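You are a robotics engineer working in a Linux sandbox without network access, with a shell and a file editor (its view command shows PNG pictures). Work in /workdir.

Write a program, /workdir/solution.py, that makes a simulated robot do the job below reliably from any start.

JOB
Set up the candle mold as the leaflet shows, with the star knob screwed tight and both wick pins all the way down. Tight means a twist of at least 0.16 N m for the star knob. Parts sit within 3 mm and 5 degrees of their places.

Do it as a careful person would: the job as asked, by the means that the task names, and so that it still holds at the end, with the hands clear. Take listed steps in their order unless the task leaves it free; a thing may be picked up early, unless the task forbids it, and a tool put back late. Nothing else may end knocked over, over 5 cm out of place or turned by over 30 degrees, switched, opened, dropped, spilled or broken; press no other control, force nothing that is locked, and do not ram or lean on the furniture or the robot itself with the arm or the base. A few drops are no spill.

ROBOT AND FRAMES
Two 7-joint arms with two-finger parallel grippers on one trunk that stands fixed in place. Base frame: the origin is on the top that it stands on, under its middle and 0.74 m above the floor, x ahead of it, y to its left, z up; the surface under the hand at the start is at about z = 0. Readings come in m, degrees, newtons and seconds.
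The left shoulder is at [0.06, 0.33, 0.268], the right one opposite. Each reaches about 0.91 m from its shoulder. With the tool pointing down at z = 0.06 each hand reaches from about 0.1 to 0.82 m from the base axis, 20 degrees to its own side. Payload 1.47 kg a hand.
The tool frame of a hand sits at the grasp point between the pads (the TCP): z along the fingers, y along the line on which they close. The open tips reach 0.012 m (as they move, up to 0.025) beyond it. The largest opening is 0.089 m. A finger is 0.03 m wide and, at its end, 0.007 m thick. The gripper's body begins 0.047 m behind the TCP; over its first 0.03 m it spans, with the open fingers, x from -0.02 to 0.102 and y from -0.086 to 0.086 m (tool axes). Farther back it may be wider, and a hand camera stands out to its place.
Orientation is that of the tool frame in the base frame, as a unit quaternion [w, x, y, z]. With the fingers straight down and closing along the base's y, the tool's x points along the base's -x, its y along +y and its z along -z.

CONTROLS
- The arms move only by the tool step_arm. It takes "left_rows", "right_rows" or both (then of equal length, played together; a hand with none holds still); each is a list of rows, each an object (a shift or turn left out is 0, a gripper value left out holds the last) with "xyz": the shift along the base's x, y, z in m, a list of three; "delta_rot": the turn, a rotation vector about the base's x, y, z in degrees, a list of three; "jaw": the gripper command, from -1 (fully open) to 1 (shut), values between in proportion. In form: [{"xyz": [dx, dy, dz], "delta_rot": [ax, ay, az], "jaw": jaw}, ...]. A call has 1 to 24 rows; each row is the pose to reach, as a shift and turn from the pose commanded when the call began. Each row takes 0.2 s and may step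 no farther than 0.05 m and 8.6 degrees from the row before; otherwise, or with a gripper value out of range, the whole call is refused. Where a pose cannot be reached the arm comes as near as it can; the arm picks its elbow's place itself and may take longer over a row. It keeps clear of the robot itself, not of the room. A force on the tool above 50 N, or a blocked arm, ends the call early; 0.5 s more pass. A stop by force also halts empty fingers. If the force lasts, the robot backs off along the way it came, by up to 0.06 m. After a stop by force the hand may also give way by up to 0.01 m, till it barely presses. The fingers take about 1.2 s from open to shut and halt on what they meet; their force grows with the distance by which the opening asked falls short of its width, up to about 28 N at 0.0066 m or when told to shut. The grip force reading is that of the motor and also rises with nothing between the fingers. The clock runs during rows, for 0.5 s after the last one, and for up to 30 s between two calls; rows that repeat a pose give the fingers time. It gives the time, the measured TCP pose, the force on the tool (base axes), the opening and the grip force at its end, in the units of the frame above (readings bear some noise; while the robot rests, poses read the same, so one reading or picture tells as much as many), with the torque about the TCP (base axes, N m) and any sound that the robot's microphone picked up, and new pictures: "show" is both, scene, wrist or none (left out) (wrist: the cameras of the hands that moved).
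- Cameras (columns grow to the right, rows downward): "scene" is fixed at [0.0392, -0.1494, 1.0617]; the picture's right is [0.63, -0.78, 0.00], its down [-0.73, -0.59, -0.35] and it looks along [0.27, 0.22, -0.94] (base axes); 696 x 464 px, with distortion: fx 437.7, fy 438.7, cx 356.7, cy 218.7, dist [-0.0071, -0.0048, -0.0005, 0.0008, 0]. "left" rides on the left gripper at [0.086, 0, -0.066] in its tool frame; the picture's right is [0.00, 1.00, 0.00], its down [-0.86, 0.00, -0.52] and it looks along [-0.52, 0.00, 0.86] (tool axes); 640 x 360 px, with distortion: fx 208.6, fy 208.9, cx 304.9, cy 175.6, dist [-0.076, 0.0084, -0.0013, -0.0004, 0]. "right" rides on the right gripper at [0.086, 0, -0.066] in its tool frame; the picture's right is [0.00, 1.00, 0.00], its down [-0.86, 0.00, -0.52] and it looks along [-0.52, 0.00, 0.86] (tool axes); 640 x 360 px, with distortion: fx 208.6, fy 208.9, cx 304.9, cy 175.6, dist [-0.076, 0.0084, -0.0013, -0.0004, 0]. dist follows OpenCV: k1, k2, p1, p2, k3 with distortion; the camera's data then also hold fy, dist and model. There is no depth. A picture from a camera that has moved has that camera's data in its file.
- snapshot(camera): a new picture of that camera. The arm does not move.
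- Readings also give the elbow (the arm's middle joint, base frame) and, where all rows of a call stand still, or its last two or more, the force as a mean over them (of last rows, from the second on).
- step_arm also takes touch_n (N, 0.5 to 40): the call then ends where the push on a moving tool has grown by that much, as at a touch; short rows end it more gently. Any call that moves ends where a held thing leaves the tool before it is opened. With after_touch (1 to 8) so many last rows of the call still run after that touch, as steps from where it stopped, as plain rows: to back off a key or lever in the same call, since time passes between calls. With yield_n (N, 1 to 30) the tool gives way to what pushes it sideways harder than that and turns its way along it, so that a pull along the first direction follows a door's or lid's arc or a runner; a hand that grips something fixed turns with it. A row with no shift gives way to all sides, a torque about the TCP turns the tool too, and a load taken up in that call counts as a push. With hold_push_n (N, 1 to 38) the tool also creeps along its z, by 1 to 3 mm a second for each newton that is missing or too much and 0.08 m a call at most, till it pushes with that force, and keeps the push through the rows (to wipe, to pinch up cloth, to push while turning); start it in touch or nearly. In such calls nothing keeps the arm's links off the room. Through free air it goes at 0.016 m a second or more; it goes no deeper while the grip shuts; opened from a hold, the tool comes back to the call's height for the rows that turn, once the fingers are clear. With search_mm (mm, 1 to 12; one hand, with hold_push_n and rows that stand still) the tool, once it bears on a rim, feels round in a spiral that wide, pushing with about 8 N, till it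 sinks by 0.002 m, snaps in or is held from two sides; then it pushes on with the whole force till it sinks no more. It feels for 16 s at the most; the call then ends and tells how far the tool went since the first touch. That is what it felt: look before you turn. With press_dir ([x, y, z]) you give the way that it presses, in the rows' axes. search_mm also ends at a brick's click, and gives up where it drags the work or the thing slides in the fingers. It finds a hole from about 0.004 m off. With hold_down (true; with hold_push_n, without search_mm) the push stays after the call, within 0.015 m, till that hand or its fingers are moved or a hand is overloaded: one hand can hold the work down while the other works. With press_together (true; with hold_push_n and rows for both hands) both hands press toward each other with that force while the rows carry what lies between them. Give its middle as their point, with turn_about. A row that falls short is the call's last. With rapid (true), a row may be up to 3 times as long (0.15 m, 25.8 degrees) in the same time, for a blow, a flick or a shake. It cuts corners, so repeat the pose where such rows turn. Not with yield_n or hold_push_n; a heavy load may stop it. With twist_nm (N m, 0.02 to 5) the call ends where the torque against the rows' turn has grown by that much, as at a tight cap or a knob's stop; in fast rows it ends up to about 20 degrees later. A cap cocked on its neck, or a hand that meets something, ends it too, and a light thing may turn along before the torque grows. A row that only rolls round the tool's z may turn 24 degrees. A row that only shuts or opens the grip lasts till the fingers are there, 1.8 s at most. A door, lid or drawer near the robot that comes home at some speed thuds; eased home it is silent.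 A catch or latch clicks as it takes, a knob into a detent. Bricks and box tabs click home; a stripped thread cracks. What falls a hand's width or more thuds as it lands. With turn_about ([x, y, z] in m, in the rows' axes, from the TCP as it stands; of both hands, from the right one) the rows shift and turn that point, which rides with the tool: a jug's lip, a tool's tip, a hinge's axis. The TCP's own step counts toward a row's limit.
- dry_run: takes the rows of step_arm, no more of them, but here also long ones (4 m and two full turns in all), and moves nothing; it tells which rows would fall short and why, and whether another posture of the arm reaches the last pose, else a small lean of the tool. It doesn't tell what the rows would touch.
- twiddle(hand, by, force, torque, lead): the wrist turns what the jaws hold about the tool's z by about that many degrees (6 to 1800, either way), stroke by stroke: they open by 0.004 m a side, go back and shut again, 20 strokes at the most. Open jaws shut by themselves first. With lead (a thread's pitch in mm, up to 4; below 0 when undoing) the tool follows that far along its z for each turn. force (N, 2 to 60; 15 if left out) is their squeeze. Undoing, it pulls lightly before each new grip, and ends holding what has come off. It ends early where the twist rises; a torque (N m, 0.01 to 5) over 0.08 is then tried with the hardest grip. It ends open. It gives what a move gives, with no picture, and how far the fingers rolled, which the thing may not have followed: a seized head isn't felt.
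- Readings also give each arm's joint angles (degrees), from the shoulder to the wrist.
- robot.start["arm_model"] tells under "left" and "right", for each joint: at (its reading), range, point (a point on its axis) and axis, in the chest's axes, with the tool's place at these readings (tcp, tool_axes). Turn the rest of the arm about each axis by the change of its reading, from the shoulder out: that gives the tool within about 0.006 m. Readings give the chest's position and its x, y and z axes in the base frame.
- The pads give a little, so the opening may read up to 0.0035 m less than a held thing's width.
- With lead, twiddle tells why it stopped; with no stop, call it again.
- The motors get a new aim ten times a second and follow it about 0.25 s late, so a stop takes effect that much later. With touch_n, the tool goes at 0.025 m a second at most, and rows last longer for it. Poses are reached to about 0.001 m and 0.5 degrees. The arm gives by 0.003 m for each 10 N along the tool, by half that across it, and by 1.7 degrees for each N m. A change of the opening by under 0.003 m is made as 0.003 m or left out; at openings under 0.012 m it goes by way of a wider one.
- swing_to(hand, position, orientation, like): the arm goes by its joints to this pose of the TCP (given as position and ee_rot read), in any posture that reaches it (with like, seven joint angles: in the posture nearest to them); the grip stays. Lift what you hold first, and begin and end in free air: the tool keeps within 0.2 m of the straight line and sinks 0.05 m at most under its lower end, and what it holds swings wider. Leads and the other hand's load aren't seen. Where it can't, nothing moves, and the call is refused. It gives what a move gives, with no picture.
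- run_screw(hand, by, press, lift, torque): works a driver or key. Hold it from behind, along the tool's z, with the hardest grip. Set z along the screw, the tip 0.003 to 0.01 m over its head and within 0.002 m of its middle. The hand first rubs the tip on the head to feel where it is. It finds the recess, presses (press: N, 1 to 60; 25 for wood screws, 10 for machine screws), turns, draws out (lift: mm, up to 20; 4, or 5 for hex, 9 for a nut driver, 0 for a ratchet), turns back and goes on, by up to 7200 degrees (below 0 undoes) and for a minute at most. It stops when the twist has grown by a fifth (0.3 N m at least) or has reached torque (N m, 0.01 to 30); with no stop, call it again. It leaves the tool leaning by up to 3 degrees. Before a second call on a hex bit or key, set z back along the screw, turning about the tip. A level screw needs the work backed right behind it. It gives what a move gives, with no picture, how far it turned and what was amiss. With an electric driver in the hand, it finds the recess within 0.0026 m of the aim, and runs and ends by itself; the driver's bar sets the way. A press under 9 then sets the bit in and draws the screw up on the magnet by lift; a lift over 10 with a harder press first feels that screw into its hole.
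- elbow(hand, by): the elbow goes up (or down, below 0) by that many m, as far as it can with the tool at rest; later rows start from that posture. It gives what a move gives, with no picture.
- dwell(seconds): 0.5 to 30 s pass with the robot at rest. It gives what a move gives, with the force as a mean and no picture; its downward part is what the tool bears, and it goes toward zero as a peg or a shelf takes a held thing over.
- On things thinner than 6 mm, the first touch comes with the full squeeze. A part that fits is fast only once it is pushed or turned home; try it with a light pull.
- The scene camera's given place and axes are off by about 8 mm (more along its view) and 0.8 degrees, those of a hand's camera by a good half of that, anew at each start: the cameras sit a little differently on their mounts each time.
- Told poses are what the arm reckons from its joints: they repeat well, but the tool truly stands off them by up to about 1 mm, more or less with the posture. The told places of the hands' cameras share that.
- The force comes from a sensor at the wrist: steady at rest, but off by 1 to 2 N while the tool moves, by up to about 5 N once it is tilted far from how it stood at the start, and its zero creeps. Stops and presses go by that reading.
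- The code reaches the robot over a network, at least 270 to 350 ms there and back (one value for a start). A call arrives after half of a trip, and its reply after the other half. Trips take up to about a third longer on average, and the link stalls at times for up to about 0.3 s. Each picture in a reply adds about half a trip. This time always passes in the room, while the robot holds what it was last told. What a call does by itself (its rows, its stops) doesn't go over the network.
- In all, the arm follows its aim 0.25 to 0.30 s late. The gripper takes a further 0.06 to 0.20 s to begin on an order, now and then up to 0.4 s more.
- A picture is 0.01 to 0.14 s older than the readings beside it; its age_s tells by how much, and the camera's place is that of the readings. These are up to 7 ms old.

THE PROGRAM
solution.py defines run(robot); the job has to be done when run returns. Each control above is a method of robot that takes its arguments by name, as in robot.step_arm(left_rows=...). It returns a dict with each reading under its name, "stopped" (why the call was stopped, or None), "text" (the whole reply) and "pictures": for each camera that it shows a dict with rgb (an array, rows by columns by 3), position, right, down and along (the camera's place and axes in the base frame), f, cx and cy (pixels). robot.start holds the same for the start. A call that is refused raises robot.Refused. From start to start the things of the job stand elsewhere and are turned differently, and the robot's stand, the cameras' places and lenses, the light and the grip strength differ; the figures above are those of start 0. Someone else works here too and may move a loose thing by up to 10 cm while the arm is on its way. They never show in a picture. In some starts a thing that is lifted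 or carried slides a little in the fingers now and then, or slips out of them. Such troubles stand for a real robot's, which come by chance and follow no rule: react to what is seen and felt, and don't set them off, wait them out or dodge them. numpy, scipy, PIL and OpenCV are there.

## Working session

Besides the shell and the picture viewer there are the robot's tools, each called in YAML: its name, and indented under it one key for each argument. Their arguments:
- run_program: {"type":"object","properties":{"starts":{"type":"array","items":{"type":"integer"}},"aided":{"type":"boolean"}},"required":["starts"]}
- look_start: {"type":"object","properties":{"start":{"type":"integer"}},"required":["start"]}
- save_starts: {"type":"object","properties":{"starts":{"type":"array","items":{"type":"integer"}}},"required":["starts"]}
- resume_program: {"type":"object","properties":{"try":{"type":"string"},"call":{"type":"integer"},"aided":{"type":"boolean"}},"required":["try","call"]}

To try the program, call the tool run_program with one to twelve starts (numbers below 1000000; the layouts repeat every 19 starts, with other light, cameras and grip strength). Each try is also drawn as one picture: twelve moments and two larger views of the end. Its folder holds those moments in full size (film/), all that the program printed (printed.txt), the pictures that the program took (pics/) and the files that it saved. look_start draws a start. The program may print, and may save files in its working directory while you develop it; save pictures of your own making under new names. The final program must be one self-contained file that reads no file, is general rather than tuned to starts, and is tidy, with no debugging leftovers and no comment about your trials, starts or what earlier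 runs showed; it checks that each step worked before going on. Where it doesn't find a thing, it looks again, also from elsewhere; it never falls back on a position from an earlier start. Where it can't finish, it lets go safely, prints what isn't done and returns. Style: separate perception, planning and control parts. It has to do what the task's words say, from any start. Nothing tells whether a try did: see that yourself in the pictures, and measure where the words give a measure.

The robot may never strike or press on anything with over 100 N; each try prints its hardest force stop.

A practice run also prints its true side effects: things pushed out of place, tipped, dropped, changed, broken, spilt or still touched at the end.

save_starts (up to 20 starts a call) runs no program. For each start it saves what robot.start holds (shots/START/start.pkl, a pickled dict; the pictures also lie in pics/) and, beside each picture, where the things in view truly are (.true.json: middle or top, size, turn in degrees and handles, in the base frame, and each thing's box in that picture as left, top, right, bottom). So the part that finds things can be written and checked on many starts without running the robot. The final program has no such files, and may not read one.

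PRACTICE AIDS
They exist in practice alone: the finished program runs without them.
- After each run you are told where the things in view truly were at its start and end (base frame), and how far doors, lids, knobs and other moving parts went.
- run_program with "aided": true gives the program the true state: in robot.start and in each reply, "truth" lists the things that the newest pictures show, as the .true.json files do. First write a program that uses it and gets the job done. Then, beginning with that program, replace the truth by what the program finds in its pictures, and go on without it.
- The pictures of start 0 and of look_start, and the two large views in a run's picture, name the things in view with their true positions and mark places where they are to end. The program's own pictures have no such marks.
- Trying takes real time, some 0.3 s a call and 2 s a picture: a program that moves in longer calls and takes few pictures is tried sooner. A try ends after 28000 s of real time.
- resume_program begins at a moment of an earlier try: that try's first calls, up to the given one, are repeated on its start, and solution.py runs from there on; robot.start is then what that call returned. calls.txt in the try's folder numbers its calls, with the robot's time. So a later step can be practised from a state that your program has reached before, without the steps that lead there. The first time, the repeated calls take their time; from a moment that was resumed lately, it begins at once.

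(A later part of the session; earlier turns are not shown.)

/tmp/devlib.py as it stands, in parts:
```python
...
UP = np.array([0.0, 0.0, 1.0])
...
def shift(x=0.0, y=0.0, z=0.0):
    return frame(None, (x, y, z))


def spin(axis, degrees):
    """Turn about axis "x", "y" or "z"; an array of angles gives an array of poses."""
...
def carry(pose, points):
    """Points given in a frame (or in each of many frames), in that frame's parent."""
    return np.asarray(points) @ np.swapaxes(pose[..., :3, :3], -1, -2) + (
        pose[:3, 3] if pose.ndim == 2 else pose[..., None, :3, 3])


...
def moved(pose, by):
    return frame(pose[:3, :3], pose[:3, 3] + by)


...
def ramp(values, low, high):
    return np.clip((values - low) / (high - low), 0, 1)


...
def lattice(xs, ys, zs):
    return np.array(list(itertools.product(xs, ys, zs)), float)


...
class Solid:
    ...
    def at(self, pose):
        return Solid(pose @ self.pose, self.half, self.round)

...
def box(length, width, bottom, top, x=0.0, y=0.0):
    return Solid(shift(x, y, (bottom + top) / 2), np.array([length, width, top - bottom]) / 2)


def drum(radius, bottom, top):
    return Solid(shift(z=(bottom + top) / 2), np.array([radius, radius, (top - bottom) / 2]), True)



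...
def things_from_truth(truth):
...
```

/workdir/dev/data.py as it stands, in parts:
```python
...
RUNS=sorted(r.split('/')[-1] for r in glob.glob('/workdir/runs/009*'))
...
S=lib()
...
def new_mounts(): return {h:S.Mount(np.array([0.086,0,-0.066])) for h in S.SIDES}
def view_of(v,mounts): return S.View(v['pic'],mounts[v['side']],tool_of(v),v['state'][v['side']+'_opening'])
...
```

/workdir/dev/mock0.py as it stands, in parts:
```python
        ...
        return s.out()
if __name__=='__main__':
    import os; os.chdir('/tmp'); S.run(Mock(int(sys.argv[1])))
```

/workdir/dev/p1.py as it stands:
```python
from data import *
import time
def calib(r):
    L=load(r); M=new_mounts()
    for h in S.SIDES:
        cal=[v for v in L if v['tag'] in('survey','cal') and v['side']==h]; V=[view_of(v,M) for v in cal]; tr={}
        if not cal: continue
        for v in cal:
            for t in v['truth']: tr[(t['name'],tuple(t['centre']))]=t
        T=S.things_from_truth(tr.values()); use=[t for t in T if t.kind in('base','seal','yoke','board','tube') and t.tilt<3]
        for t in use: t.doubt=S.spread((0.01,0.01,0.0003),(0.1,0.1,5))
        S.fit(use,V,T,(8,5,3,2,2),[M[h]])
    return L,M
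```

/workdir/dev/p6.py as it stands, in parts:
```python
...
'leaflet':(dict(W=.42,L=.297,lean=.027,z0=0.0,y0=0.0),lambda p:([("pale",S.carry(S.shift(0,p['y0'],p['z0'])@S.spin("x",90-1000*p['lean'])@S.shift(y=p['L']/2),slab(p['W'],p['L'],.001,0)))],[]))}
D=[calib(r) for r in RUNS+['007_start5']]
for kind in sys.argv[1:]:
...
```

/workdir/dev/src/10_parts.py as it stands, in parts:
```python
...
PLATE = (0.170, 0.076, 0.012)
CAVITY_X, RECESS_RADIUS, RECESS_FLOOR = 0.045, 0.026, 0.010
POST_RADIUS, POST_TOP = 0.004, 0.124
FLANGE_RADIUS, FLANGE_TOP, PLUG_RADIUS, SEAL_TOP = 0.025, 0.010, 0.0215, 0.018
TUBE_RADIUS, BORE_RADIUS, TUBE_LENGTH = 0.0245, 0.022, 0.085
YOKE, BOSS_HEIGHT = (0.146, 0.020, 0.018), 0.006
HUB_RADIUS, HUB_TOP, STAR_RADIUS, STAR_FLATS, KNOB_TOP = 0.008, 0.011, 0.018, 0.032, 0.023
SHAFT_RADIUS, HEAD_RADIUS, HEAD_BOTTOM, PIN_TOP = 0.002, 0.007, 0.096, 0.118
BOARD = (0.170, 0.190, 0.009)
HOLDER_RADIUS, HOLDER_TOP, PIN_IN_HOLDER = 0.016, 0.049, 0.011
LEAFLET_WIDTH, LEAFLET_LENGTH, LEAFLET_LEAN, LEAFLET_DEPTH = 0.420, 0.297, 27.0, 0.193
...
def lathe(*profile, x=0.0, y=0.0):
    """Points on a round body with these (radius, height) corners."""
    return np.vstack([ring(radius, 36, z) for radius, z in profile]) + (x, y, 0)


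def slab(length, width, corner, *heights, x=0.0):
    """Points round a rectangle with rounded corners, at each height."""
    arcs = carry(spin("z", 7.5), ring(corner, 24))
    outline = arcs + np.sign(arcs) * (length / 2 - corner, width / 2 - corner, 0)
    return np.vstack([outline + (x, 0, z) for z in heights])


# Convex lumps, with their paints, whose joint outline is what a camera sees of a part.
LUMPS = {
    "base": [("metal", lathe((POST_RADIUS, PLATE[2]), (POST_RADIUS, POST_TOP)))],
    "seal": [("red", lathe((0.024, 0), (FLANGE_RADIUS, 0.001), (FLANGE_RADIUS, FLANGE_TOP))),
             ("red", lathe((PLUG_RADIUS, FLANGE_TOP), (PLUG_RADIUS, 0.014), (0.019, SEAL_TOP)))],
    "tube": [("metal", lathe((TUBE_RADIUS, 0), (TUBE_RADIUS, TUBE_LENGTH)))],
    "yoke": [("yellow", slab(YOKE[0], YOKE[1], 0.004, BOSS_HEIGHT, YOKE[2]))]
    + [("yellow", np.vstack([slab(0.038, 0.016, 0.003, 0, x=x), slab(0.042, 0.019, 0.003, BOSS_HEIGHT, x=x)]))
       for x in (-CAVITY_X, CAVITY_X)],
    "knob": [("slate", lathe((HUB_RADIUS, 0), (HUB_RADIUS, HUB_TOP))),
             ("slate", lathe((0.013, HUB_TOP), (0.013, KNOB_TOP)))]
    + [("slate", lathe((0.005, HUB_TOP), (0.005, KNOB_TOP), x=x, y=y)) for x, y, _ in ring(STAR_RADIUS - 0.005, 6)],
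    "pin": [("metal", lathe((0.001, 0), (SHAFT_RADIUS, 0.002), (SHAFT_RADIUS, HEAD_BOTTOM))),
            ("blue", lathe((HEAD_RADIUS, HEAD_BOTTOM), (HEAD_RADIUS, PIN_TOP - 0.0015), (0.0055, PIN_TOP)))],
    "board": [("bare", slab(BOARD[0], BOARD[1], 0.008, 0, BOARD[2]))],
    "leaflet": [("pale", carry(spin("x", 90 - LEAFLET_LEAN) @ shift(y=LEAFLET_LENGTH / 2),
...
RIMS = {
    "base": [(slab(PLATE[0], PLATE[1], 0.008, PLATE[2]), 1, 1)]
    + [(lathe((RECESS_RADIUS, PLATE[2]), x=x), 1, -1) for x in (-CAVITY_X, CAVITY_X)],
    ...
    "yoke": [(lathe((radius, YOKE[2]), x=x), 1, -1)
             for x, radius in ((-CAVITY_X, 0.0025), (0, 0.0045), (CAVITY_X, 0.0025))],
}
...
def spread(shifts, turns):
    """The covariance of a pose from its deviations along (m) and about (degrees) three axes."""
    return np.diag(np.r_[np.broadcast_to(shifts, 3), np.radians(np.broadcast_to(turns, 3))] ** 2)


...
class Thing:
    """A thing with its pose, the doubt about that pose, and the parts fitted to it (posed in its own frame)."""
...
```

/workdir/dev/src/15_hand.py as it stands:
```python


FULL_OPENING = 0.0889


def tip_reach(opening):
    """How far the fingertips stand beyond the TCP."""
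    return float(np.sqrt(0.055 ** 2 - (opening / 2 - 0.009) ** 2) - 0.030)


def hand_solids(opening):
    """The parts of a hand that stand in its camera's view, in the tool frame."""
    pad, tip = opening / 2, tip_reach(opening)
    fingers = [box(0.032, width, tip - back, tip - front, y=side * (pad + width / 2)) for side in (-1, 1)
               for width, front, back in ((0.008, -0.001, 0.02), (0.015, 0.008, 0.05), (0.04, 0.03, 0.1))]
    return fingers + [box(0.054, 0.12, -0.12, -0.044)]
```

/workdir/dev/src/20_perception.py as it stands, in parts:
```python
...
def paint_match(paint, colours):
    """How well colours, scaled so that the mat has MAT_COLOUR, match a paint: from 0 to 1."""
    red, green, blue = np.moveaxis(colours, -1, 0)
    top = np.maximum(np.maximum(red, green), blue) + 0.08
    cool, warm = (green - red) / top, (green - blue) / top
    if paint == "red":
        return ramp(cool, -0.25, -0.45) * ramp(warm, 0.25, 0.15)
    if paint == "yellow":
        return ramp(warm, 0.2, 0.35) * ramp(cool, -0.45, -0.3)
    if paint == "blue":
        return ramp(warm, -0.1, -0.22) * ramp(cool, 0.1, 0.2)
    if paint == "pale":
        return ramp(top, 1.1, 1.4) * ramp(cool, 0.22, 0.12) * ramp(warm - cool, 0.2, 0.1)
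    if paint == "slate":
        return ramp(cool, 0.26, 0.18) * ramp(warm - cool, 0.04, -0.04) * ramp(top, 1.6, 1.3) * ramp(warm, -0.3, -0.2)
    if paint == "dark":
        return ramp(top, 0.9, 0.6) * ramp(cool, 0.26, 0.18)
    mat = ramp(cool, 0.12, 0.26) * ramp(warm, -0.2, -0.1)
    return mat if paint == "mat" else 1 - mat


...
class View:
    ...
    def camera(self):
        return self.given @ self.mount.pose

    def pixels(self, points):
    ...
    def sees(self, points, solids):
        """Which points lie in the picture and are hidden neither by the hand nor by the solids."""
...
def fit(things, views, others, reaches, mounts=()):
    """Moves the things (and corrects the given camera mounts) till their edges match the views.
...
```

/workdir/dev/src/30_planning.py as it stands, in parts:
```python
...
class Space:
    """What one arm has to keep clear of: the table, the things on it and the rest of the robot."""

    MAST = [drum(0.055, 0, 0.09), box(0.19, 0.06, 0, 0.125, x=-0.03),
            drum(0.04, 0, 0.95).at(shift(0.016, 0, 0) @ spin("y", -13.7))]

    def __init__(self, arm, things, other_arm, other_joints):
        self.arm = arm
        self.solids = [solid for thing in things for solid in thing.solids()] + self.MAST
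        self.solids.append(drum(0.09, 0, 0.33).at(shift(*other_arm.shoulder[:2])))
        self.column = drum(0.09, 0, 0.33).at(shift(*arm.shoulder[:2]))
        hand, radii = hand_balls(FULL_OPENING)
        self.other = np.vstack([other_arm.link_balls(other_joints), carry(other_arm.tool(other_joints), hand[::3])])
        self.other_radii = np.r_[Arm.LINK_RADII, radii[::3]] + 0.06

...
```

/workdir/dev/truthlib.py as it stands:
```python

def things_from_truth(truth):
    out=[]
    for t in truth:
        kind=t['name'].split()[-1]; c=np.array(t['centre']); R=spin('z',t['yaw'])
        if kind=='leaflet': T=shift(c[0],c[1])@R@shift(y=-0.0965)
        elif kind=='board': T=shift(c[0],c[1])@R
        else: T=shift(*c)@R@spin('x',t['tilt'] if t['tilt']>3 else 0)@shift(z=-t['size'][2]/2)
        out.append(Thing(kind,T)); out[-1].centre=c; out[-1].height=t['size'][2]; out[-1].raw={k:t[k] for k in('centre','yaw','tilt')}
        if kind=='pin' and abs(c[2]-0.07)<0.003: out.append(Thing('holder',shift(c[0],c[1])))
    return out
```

```bash
cd /workdir/dev; python3 - <<'E'
p='src/10_parts.py'; s=open(p).read()
s=s.replace("""("metal", lathe((POST_RADIUS, PLATE[2]), (POST_RADIUS, POST_TOP)))""","""("metal", lathe((POST_RADIUS, PLATE[2]), (POST_RADIUS, POST_TOP - 0.002), (0.0028, POST_TOP)))""")
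s=s.replace("(0.019, SEAL_TOP)","(0.0198, SEAL_TOP)").replace("slab(YOKE[0], YOKE[1], 0.004,","slab(YOKE[0], YOKE[1], 0.005,")
s=s.replace("slab(0.038, 0.016, 0.003, 0, x=x), slab(0.042, 0.019, 0.003, BOSS_HEIGHT, x=x)","slab(0.038, 0.015, 0.003, 0, x=x), slab(0.042, 0.018, 0.003, 0.003, BOSS_HEIGHT, x=x)")
a=s.index('    "knob": [("slate"'); b=s.index('    "pin": [("metal"')
s=s[:a]+'''    "knob": [("slate", lathe((HUB_RADIUS, 0), (HUB_RADIUS, HUB_TOP))),
             ("slate", lathe((0.0137, HUB_TOP), (0.0137, KNOB_TOP)))] + [("slate", lobe(60 * k)) for k in range(6)],
'''+s[b:]
s=s.replace('''# Convex lumps''','''def lobe(turn):
    """Points round one lobe of the star knob."""
    angle = np.arange(-18, 19, 4.0)
    radius = STAR_RADIUS - 0.0023 * (1 - np.cos(np.radians(6 * angle)))
    outline = np.vstack([radius[:, None] * spin("z", turn + angle)[:, :3, 0], np.zeros(3)])
    return np.vstack([outline + HUB_TOP * UP, outline + KNOB_TOP * UP])


# Convex lumps''')
s=s.replace("lathe((HEAD_RADIUS, HEAD_BOTTOM), (HEAD_RADIUS, PIN_TOP - 0.0015), (0.0055, PIN_TOP))","lathe((0.006, HEAD_BOTTOM), (HEAD_RADIUS, 0.097), (HEAD_RADIUS, 0.116), (0.0053, PIN_TOP))")
s=s.replace("slab(BOARD[0], BOARD[1], 0.008,","slab(BOARD[0], BOARD[1], 0.010,").replace("slab(PLATE[0], PLATE[1], 0.008,","slab(PLATE[0], PLATE[1], 0.010,")
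s=s.replace("(-CAVITY_X, 0.0025), (0, 0.0045), (CAVITY_X, 0.0025)","(-CAVITY_X, 0.0023), (0, 0.0043), (CAVITY_X, 0.0023)")
s=s.replace("TUBE_RADIUS, BORE_RADIUS, TUBE_LENGTH = 0.0245, 0.022, 0.085","TUBE_RADIUS, BORE_RADIUS, TUBE_LENGTH = 0.0244, 0.0219, 0.0848")
open(p,'w').write(s)
p='src/20_perception.py'; s=open(p).read()
s=s.replace('''        return ramp(cool, 0.26, 0.18) * ramp(warm - cool, 0.04, -0.04) * ramp(top, 1.6, 1.3) * ramp(warm, -0.3, -0.2)''','''        bluish = ramp(warm - cool, 0.03, -0.05) * ramp(top, 1.6, 1.3) * ramp(warm, -0.3, -0.2)
        return ramp(cool, 0.26, 0.18) * np.maximum(bluish, ramp(top, 0.55, 0.4) * ramp(warm - cool, 0.2, 0.1))''')
open(p,'w').write(s)
p='src/30_planning.py'; s=open(p).read()
a=s.index('    MAST = ['); b=s.index('    def __init__(self, arm, things')
s=s[:a]+s[b:]; s=s.replace('self.MAST','MAST')
open(p,'w').write(s)
p='src/15_hand.py'; s=open(p).read()
s=s.replace("FULL_OPENING = 0.0889\n",'''FULL_OPENING = 0.0889
MAST = [drum(0.055, 0, 0.09), box(0.19, 0.06, 0, 0.125, x=-0.03),
        drum(0.04, 0, 0.95).at(shift(0.016, 0, 0) @ spin("y", -13.7))]
''')
open(p,'w').write(s)
E
cat > src/25_scene.py <<'E'


MAP_STEP = 0.004
MAP_POINTS = lattice(np.arange(0.07, 1.05, MAP_STEP), np.arange(-0.64, 0.64, MAP_STEP), (0,)).reshape(-1, 320, 3)
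KIT = {"leaflet": 1, "base": 1, "board": 2, "tube": 2, "seal": 2, "yoke": 1, "pin": 2, "knob": 1}


@dataclass
class Sign:
    """How a thing shows from above: a patch of paint at some height, in a band of another (or any other) paint.

    The patch lies at the anchor in the thing's frame; the thing rests in one of the attitudes.
    """
    height: float
    paint: str
    around: str
    size: tuple
    gap: float
    anchor: tuple
    attitudes: list


def attitudes(turns, tilts=(0,), rolls=(0,)):
    return [spin("z", turn) @ spin("y", tilt) @ spin("z", roll)
            for turn, tilt, roll in itertools.product(turns, tilts, rolls)]


COMPASS = range(0, 360, 30)
SIGNS = {
    "leaflet": [Sign(0.0, "pale", "mat", (LEAFLET_WIDTH, 0.02), 0.002, (0, 0.01, 0), attitudes((0, 180)))],
    "base": [Sign(PLATE[2], "pale", "mat", PLATE[:2], 0.003, (0, 0, 0), attitudes((0,)))],
    "board": [Sign(BOARD[2], "bare", "mat", BOARD[:2], 0.003, (0, 0, 0), attitudes((0, 90)))],
    "tube": [Sign(0.09, "dark", "", (0.038,), 0.003, (0, 0, TUBE_LENGTH), attitudes((0,))),
             Sign(0.04, "bare", "mat", (TUBE_LENGTH, 0.04), 0.006, (0, 0, TUBE_LENGTH / 2), attitudes((0,), (90,))),
             Sign(0.045, "pale", "", (TUBE_LENGTH, 0.024), 0.008, (0, 0, TUBE_LENGTH / 2), attitudes((0,), (90,)))],
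    "seal": [Sign(0.02, "red", "", (0.044,), 0.008, (0, 0, FLANGE_TOP),
                  attitudes((0,), (0, 180)) + attitudes(COMPASS[::3], (18,)))],
    "yoke": [Sign(0.02, "yellow", "", YOKE[:2], 0.006, (0, 0, BOSS_HEIGHT),
                  [spin("x", roll) for roll in (0, 90, 180, 270)])],
    "pin": [Sign(0.12, "blue", "", (0.014,), 0.006, (0, 0, 0.11), attitudes((0,))),
            Sign(0.012, "blue", "", (0.016,), 0.006, (0, 0, 0.107), attitudes(range(0, 360, 10), (87,)))],
    "knob": [Sign(0.02, "slate", "", (0.028,), 0.008, (0, 0, 0.014),
                  attitudes((0, 20, 40), (0, 180)) + attitudes(COMPASS, (50, 90), (30,)))],
}


def sightings(views, sign, solids):
    """Places where the views show a sign, best first: (poses at table height, how well they match)."""
    points = MAP_POINTS + sign.height * UP
    known, inside, around = np.zeros((3,) + points.shape[:2], np.float32)
    for view in views:
        weight = view.sees(points.reshape(-1, 3), solids).reshape(known.shape) / (
            (points - view.camera[:3, 3]) ** 2).sum(2)
        colours = view.colours(view.pixels(points))
        match = paint_match(sign.paint, colours)
        known += weight
        inside += weight * match
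        around += weight * (paint_match(sign.around, colours) if sign.around else 1 - match)
    inside, around, known = inside / (known + 1e-6), around / (known + 1e-6), np.float32(known > 0)
    round_patch = len(sign.size) == 1
    patch = drum(sign.size[0] / 2, -1, 1) if round_patch else box(*sign.size, -1, 1)
    span = int((np.linalg.norm(patch.half[:2]) + 0.03) / MAP_STEP)
    cells = MAP_STEP * lattice(range(-span, span + 1), range(-span, span + 1), (0,)).reshape(2 * span + 1, -1, 3)
    turns = [0] if round_patch else np.arange(0, 180, 3 if sign.size[0] > 0.2 else 6)
    scores = np.ones((len(turns),) + known.shape, np.float32)
    for score, turn in zip(scores, turns):
        distance = patch.at(spin("z", turn)).distance(cells)
        for values, mask in ((inside, distance < 0), (around, (distance > sign.gap) & (distance < sign.gap + 0.012))):
            kernel = np.float32(mask / mask.sum())
            score *= cv2.filter2D(values, -1, kernel, borderType=cv2.BORDER_CONSTANT) / np.maximum(
                cv2.filter2D(known, -1, kernel, borderType=cv2.BORDER_CONSTANT), 0.7)
    best = scores.max(0)
    while best.max() > 0.12:
        cell = np.unravel_index(best.argmax(), best.shape)
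        yield shift(*MAP_POINTS[cell]) @ spin("z", turns[scores[:, cell[0], cell[1]].argmax()]), float(best[cell])
        best[np.linalg.norm(MAP_POINTS - MAP_POINTS[cell], axis=2) < 0.02 + min(sign.size) / 3] = 0


class Scene:
    """What is known of the table: the things on it, and how the hands' cameras sit."""

    def __init__(self, columns):
        self.things = []
        self.robot = MAST + columns

    def of_kind(self, kind):
        return [thing for thing in self.things if thing.kind == kind]

    def solids(self):
        return self.robot + [solid for thing in self.things for solid in thing.solids()]

    def floor_under(self, points):
        """The height of the mat, or of a board, under each point."""
        floor = np.zeros(len(points))
        for board in self.of_kind("board"):
            floor[board.solids()[0].distance(points * (1, 1, 0) + 0.004 * UP) < 0] = BOARD[2]
        return floor

    def resting(self, kind, pose):
        """A guess at a thing: the pose lowered or raised till it rests, with the doubt of a first sighting."""
        if kind in ("leaflet", "base", "board"):
            return Thing(kind, pose, spread((0.015, 0.015, 0.0003), (0.1, 0.1, 6)))
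        if kind == "pin" and pose[2, 2] > 0.9:
            return Thing(kind, moved(pose, (PIN_IN_HOLDER - pose[2, 3]) * UP), spread((0.01, 0.01, 0.001), 1))
        points = Thing(kind, pose).points()
        pose = moved(pose, (self.floor_under(points) - points[:, 2]).max() * UP)
        return Thing(kind, pose, spread((0.01, 0.01, 0.002), 7))

    def best_guess(self, guesses, views, most_views):
        """Fits each guess to the nearest views that show it; returns the best one and its confirmed share."""
        points, solids = guesses[0].points()[::7], self.solids()
        worth = [(view.sees(points + 0.002 * UP, solids).mean() ** 2
                  / np.linalg.norm(view.camera[:3, 3] - points.mean(0)), view) for view in views]
        views = [view for value, view in sorted(worth, key=lambda pair: -pair[0])[:most_views] if value > 0]
        reach = 16 if guesses[0].kind == "leaflet" else 8
        for reaches, keep in (((reach, 5), 4), ((4, 3, 2), 1)):
            scores = []
            for guess in guesses:
                doubt = guess.doubt
                (share, shown), = fit([guess], views, self.things, reaches)
                scores.append(share * ramp(shown, 0, 20))
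                guess.doubt = guess.doubt if keep == 1 else doubt
            guesses = [guesses[i] for i in np.argsort(scores)[::-1][:keep]]
        return guesses[0], max(scores)

    def discover(self, views, wanted, most_views=3):
        """Looks all over the table for the wanted number of things of each kind, and adds those it finds."""
        for kind in KIT:
            found = []
            for sign in SIGNS[kind] if wanted.get(kind) else ():
                for place, match in itertools.islice(sightings(views, sign, self.solids()), wanted[kind] + 2):
                    guesses = [self.resting(kind, moved(place @ turned, -(place @ turned)[:3, :3] @ sign.anchor * (1, 1, 0)))
                               for turned in sign.attitudes]
                    thing, share = self.best_guess(guesses, views, most_views)
                    found.append((share, match, thing))
            self.debug[kind] = [(round(a, 2), round(b, 2), t) for a, b, t in found]
            added = []
            for share, match, thing in sorted(found, key=lambda entry: -entry[0] - 0.3 * entry[1]):
                if (share > 0.3 and len(added) < wanted[kind]
                        and all(np.linalg.norm(thing.middle - other.middle) > 0.03 for other in self.of_kind(kind))):
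                    added.append(thing)
                    self.things.append(thing)
                    if kind == "pin" and thing.tilt < 10:
                        self.things.append(Thing("holder", shift(*thing.pose[:2, 3])))
    debug = {}
E
cat > p7.py <<'E'
from p1 import *
COL=[S.drum(0.065,0,0.33).at(S.shift(0.06,y)) for y in(-0.33,0.33)]
def report(sc,truth,verbose):
    T=[t for t in S.things_from_truth(truth) if t.kind!='holder']; out=''
    for k in S.KIT:
        for t in [t for t in T if t.kind==k]:
            c=[u for u in sc.things if u.kind==k]
            cen=lambda u:S.carry(u.pose,[0,0,t.height/2]) if k not in('leaflet','board') else u.pose[:3,3]
            ref=t.centre if k not in('leaflet','board') else t.pose[:3,3]
            if not c: out+=f' {k}:MISSING'; continue
            u=min(c,key=lambda u:np.linalg.norm(cen(u)-ref)); e=np.linalg.norm(cen(u)-ref)*1000; dt=u.tilt-t.raw['tilt']
            sh=[(a,b) for a,b,x in sc.debug[k] if x is u]; sh=sh[0] if sh else (0,0)
            out+=f' {k[:2]}:{e:.1f}'+(f'/T{u.tilt:.0f}vs{t.raw["tilt"]}' if abs(dt)>4 or t.raw['tilt']>4 else '')+f'({sh[0]:.2f})'
        rej=[(a,b) for a,b,x in sc.debug[k] if all(np.linalg.norm(x.middle-u.middle)>0.03 for u in sc.of_kind(k))]
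        if rej and max(rej)[0]>0.25: out+=f' [rej {max(rej)[0]:.2f},{max(rej)[1]:.2f}]'
    return out
def truth_of(cal):
    tr={}
    for v in cal:
        for t in v['truth']: tr[(t['name'],tuple(t['centre']))]=t
    return list(tr.values())
if __name__=='__main__':
  for r in sys.argv[1:] or RUNS+['007_start5']:
    L,M=calib(r); cal=[v for v in L if v['tag'] in('survey','cal')]
    t0=time.time(); sc=S.Scene(COL); M0=new_mounts(); sc.discover([view_of(v,M0) for v in cal[:2]],S.KIT,1); print(r,'raw %.1fs'%(time.time()-t0),report(sc,truth_of(cal),0))
    t0=time.time(); sc=S.Scene(COL); sc.discover([view_of(v,M) for v in cal],S.KIT); print('      cal %.1fs'%(time.time()-t0),report(sc,truth_of(cal),0),flush=True)
E
timeout 570 python3 p7.py
```

```text
009_start19 raw 10.0s  le:14.2(0.62) [rej 0.29,0.41] ba:6.2(0.66) [rej 0.32,0.42] bo:4.9(0.72) bo:9.8(0.64) tu:11.6(0.69) tu:2.0/T91vs90(0.37) [rej 0.31,0.79] se:9.2(0.96) se:5.5/T176vs0(0.94) yo:11.0(0.96) pi:13.2(0.52) pi:4.2(0.47) [rej 0.42,0.39] kn:1.9(0.77)
      cal 22.7s  le:2.7(0.60) [rej 0.32,0.43] ba:0.8(0.77) [rej 0.30,0.41] bo:1.1(0.89) bo:1.1(0.77) [rej 0.26,0.52] tu:1.3(0.68) tu:2.1/T91vs90(0.41) se:1.7(0.95) se:1.0(0.97) yo:0.9(0.90) pi:0.6(0.56) pi:0.2(0.50) [rej 0.39,0.27] kn:958.2/T48vs0(0.53) [rej 0.40,0.74]
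009_start21 raw 10.4s  le:368.1(0.66) ba:3.9(0.74) [rej 0.32,0.52] bo:6.1(0.80) bo:3.9(0.83) [rej 0.40,0.47] tu:5.3(0.72) tu:4.7(0.72) [rej 0.32,0.78] se:5.4(0.94) se:5.1(0.98) [rej 0.40,0.65] yo:4.2(0.96) pi:5.3(0.69) pi:4.0(0.61) [rej 0.41,0.97] kn:5.7(0.95) [rej 0.78,0.87]
      cal 24.2s  le:4.0(0.74) [rej 0.30,0.42] ba:1.2(0.85) [rej 0.32,0.51] bo:1.1(0.82) bo:1.1(0.76) [rej 0.45,0.48] tu:1.5(0.69) tu:0.9(0.72) [rej 0.27,0.59] se:1.2(0.95) se:2.2(0.91) yo:1.9/T4vs0(0.94) pi:0.8(0.54) pi:1.7(0.55) [rej 0.37,0.40] kn:1.9(0.84) [rej 0.28,0.40]
009_start22 raw 10.4s  le:353.5(0.59) ba:3.1(0.73) [rej 0.33,0.62] bo:6.1(0.84) bo:4.5(0.94) [rej 0.34,0.47] tu:6.9(0.68) tu:3.7/T89vs90(0.47) [rej 0.33,0.75] se:3.7/T178vs0(0.92) se:7.9/T178vs0(0.99) [rej 0.41,0.62] yo:6.5(0.97) pi:3.3(0.64) pi:3.3(0.68) [rej 0.44,0.41] kn:5.4(0.90) [rej 0.81,0.91]
      cal 23.9s  le:70.7(0.31) [rej 0.29,0.43] ba:1.2(0.83) [rej 0.32,0.61] bo:1.1(0.83) bo:0.8(0.87) [rej 0.26,0.55] tu:1.4(0.64) tu:4.9/T89vs90(0.45) [rej 0.29,0.60] se:6.2/T171vs0(0.92) se:1.4(0.98) yo:1.1(0.92) pi:1.3(0.53) pi:1.7(0.58) [rej 0.33,0.44] kn:1.9(0.75) [rej 0.51,0.38]
009_start23 raw 9.8s  le:369.1(0.61) ba:2.0(0.77) [rej 0.36,0.60] bo:2.1(0.72) bo:1.5(0.88) [rej 0.51,0.49] tu:1.7(0.73) tu:2.9/T90vs90(0.53) [rej 0.28,0.56] se:1.0/T179vs0(0.97) se:2.4(0.98) [rej 0.46,0.81] yo:2.8(0.94) pi:2.3(0.68) pi:2.5(0.68) [rej 0.46,0.97] kn:2.1/T180vs0(0.99) [rej 0.54,0.66]
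      cal 23.5s  le:2.5(0.73) [rej 0.36,0.41] ba:2.0(0.75) [rej 0.29,0.60] bo:0.9(0.84) bo:2.1(0.86) tu:1.0(0.64) tu:1.7/T91vs90(0.49) se:7.1/T178vs0(0.92) se:3.5(0.92) yo:2.6(0.82) pi:1.9(0.54) pi:1.1(0.49) [rej 0.38,0.39] kn:1.9(0.79) [rej 0.41,0.63]
009_start27 raw 9.3s  le:403.6(0.51) [rej 0.46,0.52] ba:0.3(0.64) [rej 0.32,0.48] bo:2.5(0.86) bo:4.2(0.78) [rej 0.50,0.52] tu:5.8(0.72) tu:2.8/T87vs90(0.54) [rej 0.39,0.71] se:3.5(0.97) se:2.0/T23vs24(0.94) [rej 0.35,0.23] yo:2.9/T178vs0(0.99) pi:7.5(0.52) pi:0.3(0.49) [rej 0.46,0.15] kn:2.1(0.73) [rej 0.39,0.52]
      cal 21.1s  le:1.0(0.73) [rej 0.26,0.42] ba:1.0(0.82) [rej 0.33,0.58] bo:0.7(0.80) bo:0.5(0.86) [rej 0.34,0.51] tu:1.6(0.73) tu:1.6/T89vs90(0.49) [rej 0.26,0.70] se:0.5(0.98) se:0.6/T23vs24(0.92) yo:1.2/T4vs0(0.85) [rej 0.51,0.77] pi:0.5(0.58) pi:0.8(0.47) [rej 0.46,0.30] kn:1.8(0.65) [rej 0.52,0.60]
009_start29 raw 9.1s  le:11.3(0.37) [rej 0.35,0.39] ba:6.4(0.67) [rej 0.30,0.43] bo:3.0(0.83) bo:6.8(0.85) [rej 0.36,0.49] tu:9.1(0.68) tu:2.4/T87vs90(0.45) [rej 0.35,0.73] se:5.9(0.97) se:3.3/T179vs17(0.97) yo:17.2/T179vs0(0.98) pi:7.6(0.54) pi:5.0(0.52) [rej 0.48,0.51] kn:7.1/T177vs0(0.76) [rej 0.29,0.37]
      cal 22.3s  le:2.2(0.52) [rej 0.28,0.41] ba:1.2(0.80) [rej 0.28,0.44] bo:1.4(0.79) bo:1.0(0.80) tu:2.0(0.61) tu:0.9/T90vs90(0.39) se:1.5(0.83) se:1.8/T17vs17(0.89) yo:1.9(0.67) pi:2.0(0.54) pi:1.8(0.49) [rej 0.36,0.24] kn:2.9(0.57) [rej 0.37,0.54]
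009_start32 raw 9.6s  le:374.7(0.57) [rej 0.52,0.49] ba:7.0(0.72) [rej 0.39,0.44] bo:5.9(0.66) bo:7.1(0.69) [rej 0.42,0.49] tu:6.0(0.67) tu:7.4(0.71) se:6.8(0.95) se:5.9(0.95) [rej 0.77,0.66] yo:7.8(0.86) pi:6.5(0.66) pi:6.2(0.68) [rej 0.43,0.98] kn:831.8/T4vs54(0.47) [rej 0.33,0.66]
      cal 21.4s  leaflet:MISSING [rej 0.29,0.43] ba:1.2(0.83) [rej 0.33,0.58] bo:0.3(0.80) bo:1.1(0.72) [rej 0.41,0.48] tu:1.0(0.66) tu:1.1(0.67) se:0.5(0.94) se:0.3(0.92) yo:0.8(0.91) pi:0.6(0.55) pi:1.6(0.55) [rej 0.37,0.40] kn:5.9/T48vs54(0.47)
009_start35 raw 8.9s  le:6.6(0.70) [rej 0.53,0.40] ba:9.4(0.50) bo:10.7(0.70) bo:7.5(0.73) [rej 0.36,0.52] tu:5.8(0.52) tu:13.6/T5vs0(0.57) [rej 0.29,0.66] se:7.9/T177vs0(0.96) se:10.3/T10vs17(0.92) yo:3.6/T176vs0(0.92) pi:5.8(0.53) pi:359.7(0.53) [rej 0.47,0.77] kn:9.3/T50vs0(0.69) [rej 0.28,0.45]
      cal 22.6s  le:2.0(0.68) [rej 0.26,0.41] ba:1.2(0.72) [rej 0.30,0.58] bo:0.7(0.76) bo:0.5(0.77) [rej 0.47,0.53] tu:1.1(0.61) tu:1.1(0.67) se:1.3(0.93) se:0.4/T16vs17(0.94) yo:1.4(0.89) pi:1.8(0.55) pi:2.2(0.32) [rej 0.27,0.39] kn:1.9(0.72)
009_start37 raw 9.3s  le:11.9(0.71) [rej 0.35,0.40] ba:7.3(0.71) [rej 0.32,0.39] bo:6.5(0.72) bo:13.2(0.67) tu:14.6(0.70) tu:4.4(0.78) [rej 0.44,0.69] se:13.3(0.96) se:10.9/T179vs0(0.91) yo:12.0(0.96) [rej 0.75,0.76] pi:14.6(0.45) pi:7.7(0.68) [rej 0.50,0.53] kn:9.0/T91vs90(0.36)
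      cal 20.4s  le:2.4(0.75) [rej 0.33,0.43] ba:1.1(0.80) [rej 0.34,0.43] bo:0.5(0.79) bo:1.3(0.79) [rej 0.26,0.52] tu:1.1(0.67) tu:1.2(0.70) se:1.3(0.95) se:2.0(0.93) yo:2.0(0.85) [rej 0.52,0.78] pi:0.9(0.58) pi:0.8(0.50) [rej 0.39,0.26] kn:1.3/T77vs90(0.55) [rej 0.45,0.64]
007_start5 raw 9.2s  le:5.7(0.85) [rej 0.27,0.40] ba:8.9(0.70) [rej 0.33,0.49] bo:9.5(0.82) bo:8.9(0.86) [rej 0.59,0.59] tu:8.4(0.74) tu:8.7(0.70) [rej 0.29,0.66] se:8.5(0.99) se:5.6/T178vs0(0.96) yo:7.4/T7vs0(0.94) pi:7.0(0.61) pi:7.2(0.60) [rej 0.57,0.93] kn:6.9/T178vs0(0.81)
      cal 22.4s  le:2.9(0.74) [rej 0.35,0.41] ba:1.4(0.83) [rej 0.31,0.47] bo:0.7(0.79) bo:1.2(0.83) [rej 0.46,0.59] tu:1.5(0.65) tu:1.2(0.68) se:1.1(0.94) se:0.3(0.97) yo:1.0/T6vs0(0.83) pi:0.6(0.50) pi:1.1(0.53) [rej 0.32,0.24] kn:0.7(0.63) [rej 0.44,0.56]
```

```bash
cd /workdir; ls; ls dev dev/src runs; wc -l dev/src/*; cat dev/build.sh
```

```text
dev
pics
runs
shots
solution.py
start0
dev:
build.sh
c1.py
data.py
e1.py
e2.py
e3.py
e4.py
e5.py
e6.py
kin0.py
mock0.py
p1.py
p2.py
p3.py
p4.py
p5.py
p6.py
p7.py
sheet.py
src
t1.py
t2.py
t3.py
t4.py
t5.py
truthlib.py
vlib.py
xlib.py

dev/src:
00_head.py
10_parts.py
15_hand.py
20_perception.py
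25_scene.py
30_planning.py
35_grasps.py
40_control.py

runs:
002_start13
004_start0
005_start1
006_start20
006_start9
007_start10
007_start5
007_start7
008_start7
009_start19
009_start21
009_start22
009_start23
009_start27
009_start29
009_start32
009_start35
009_start37
  153 dev/src/00_head.py
  124 dev/src/10_parts.py
   18 dev/src/15_hand.py
  218 dev/src/20_perception.py
  145 dev/src/25_scene.py
  232 dev/src/30_planning.py
  133 dev/src/35_grasps.py
   70 dev/src/40_control.py
 1093 total
#!/bin/bash
cd /workdir; cat dev/src/[0-4]*.py dev/truthlib.py "$@" > solution.py
```

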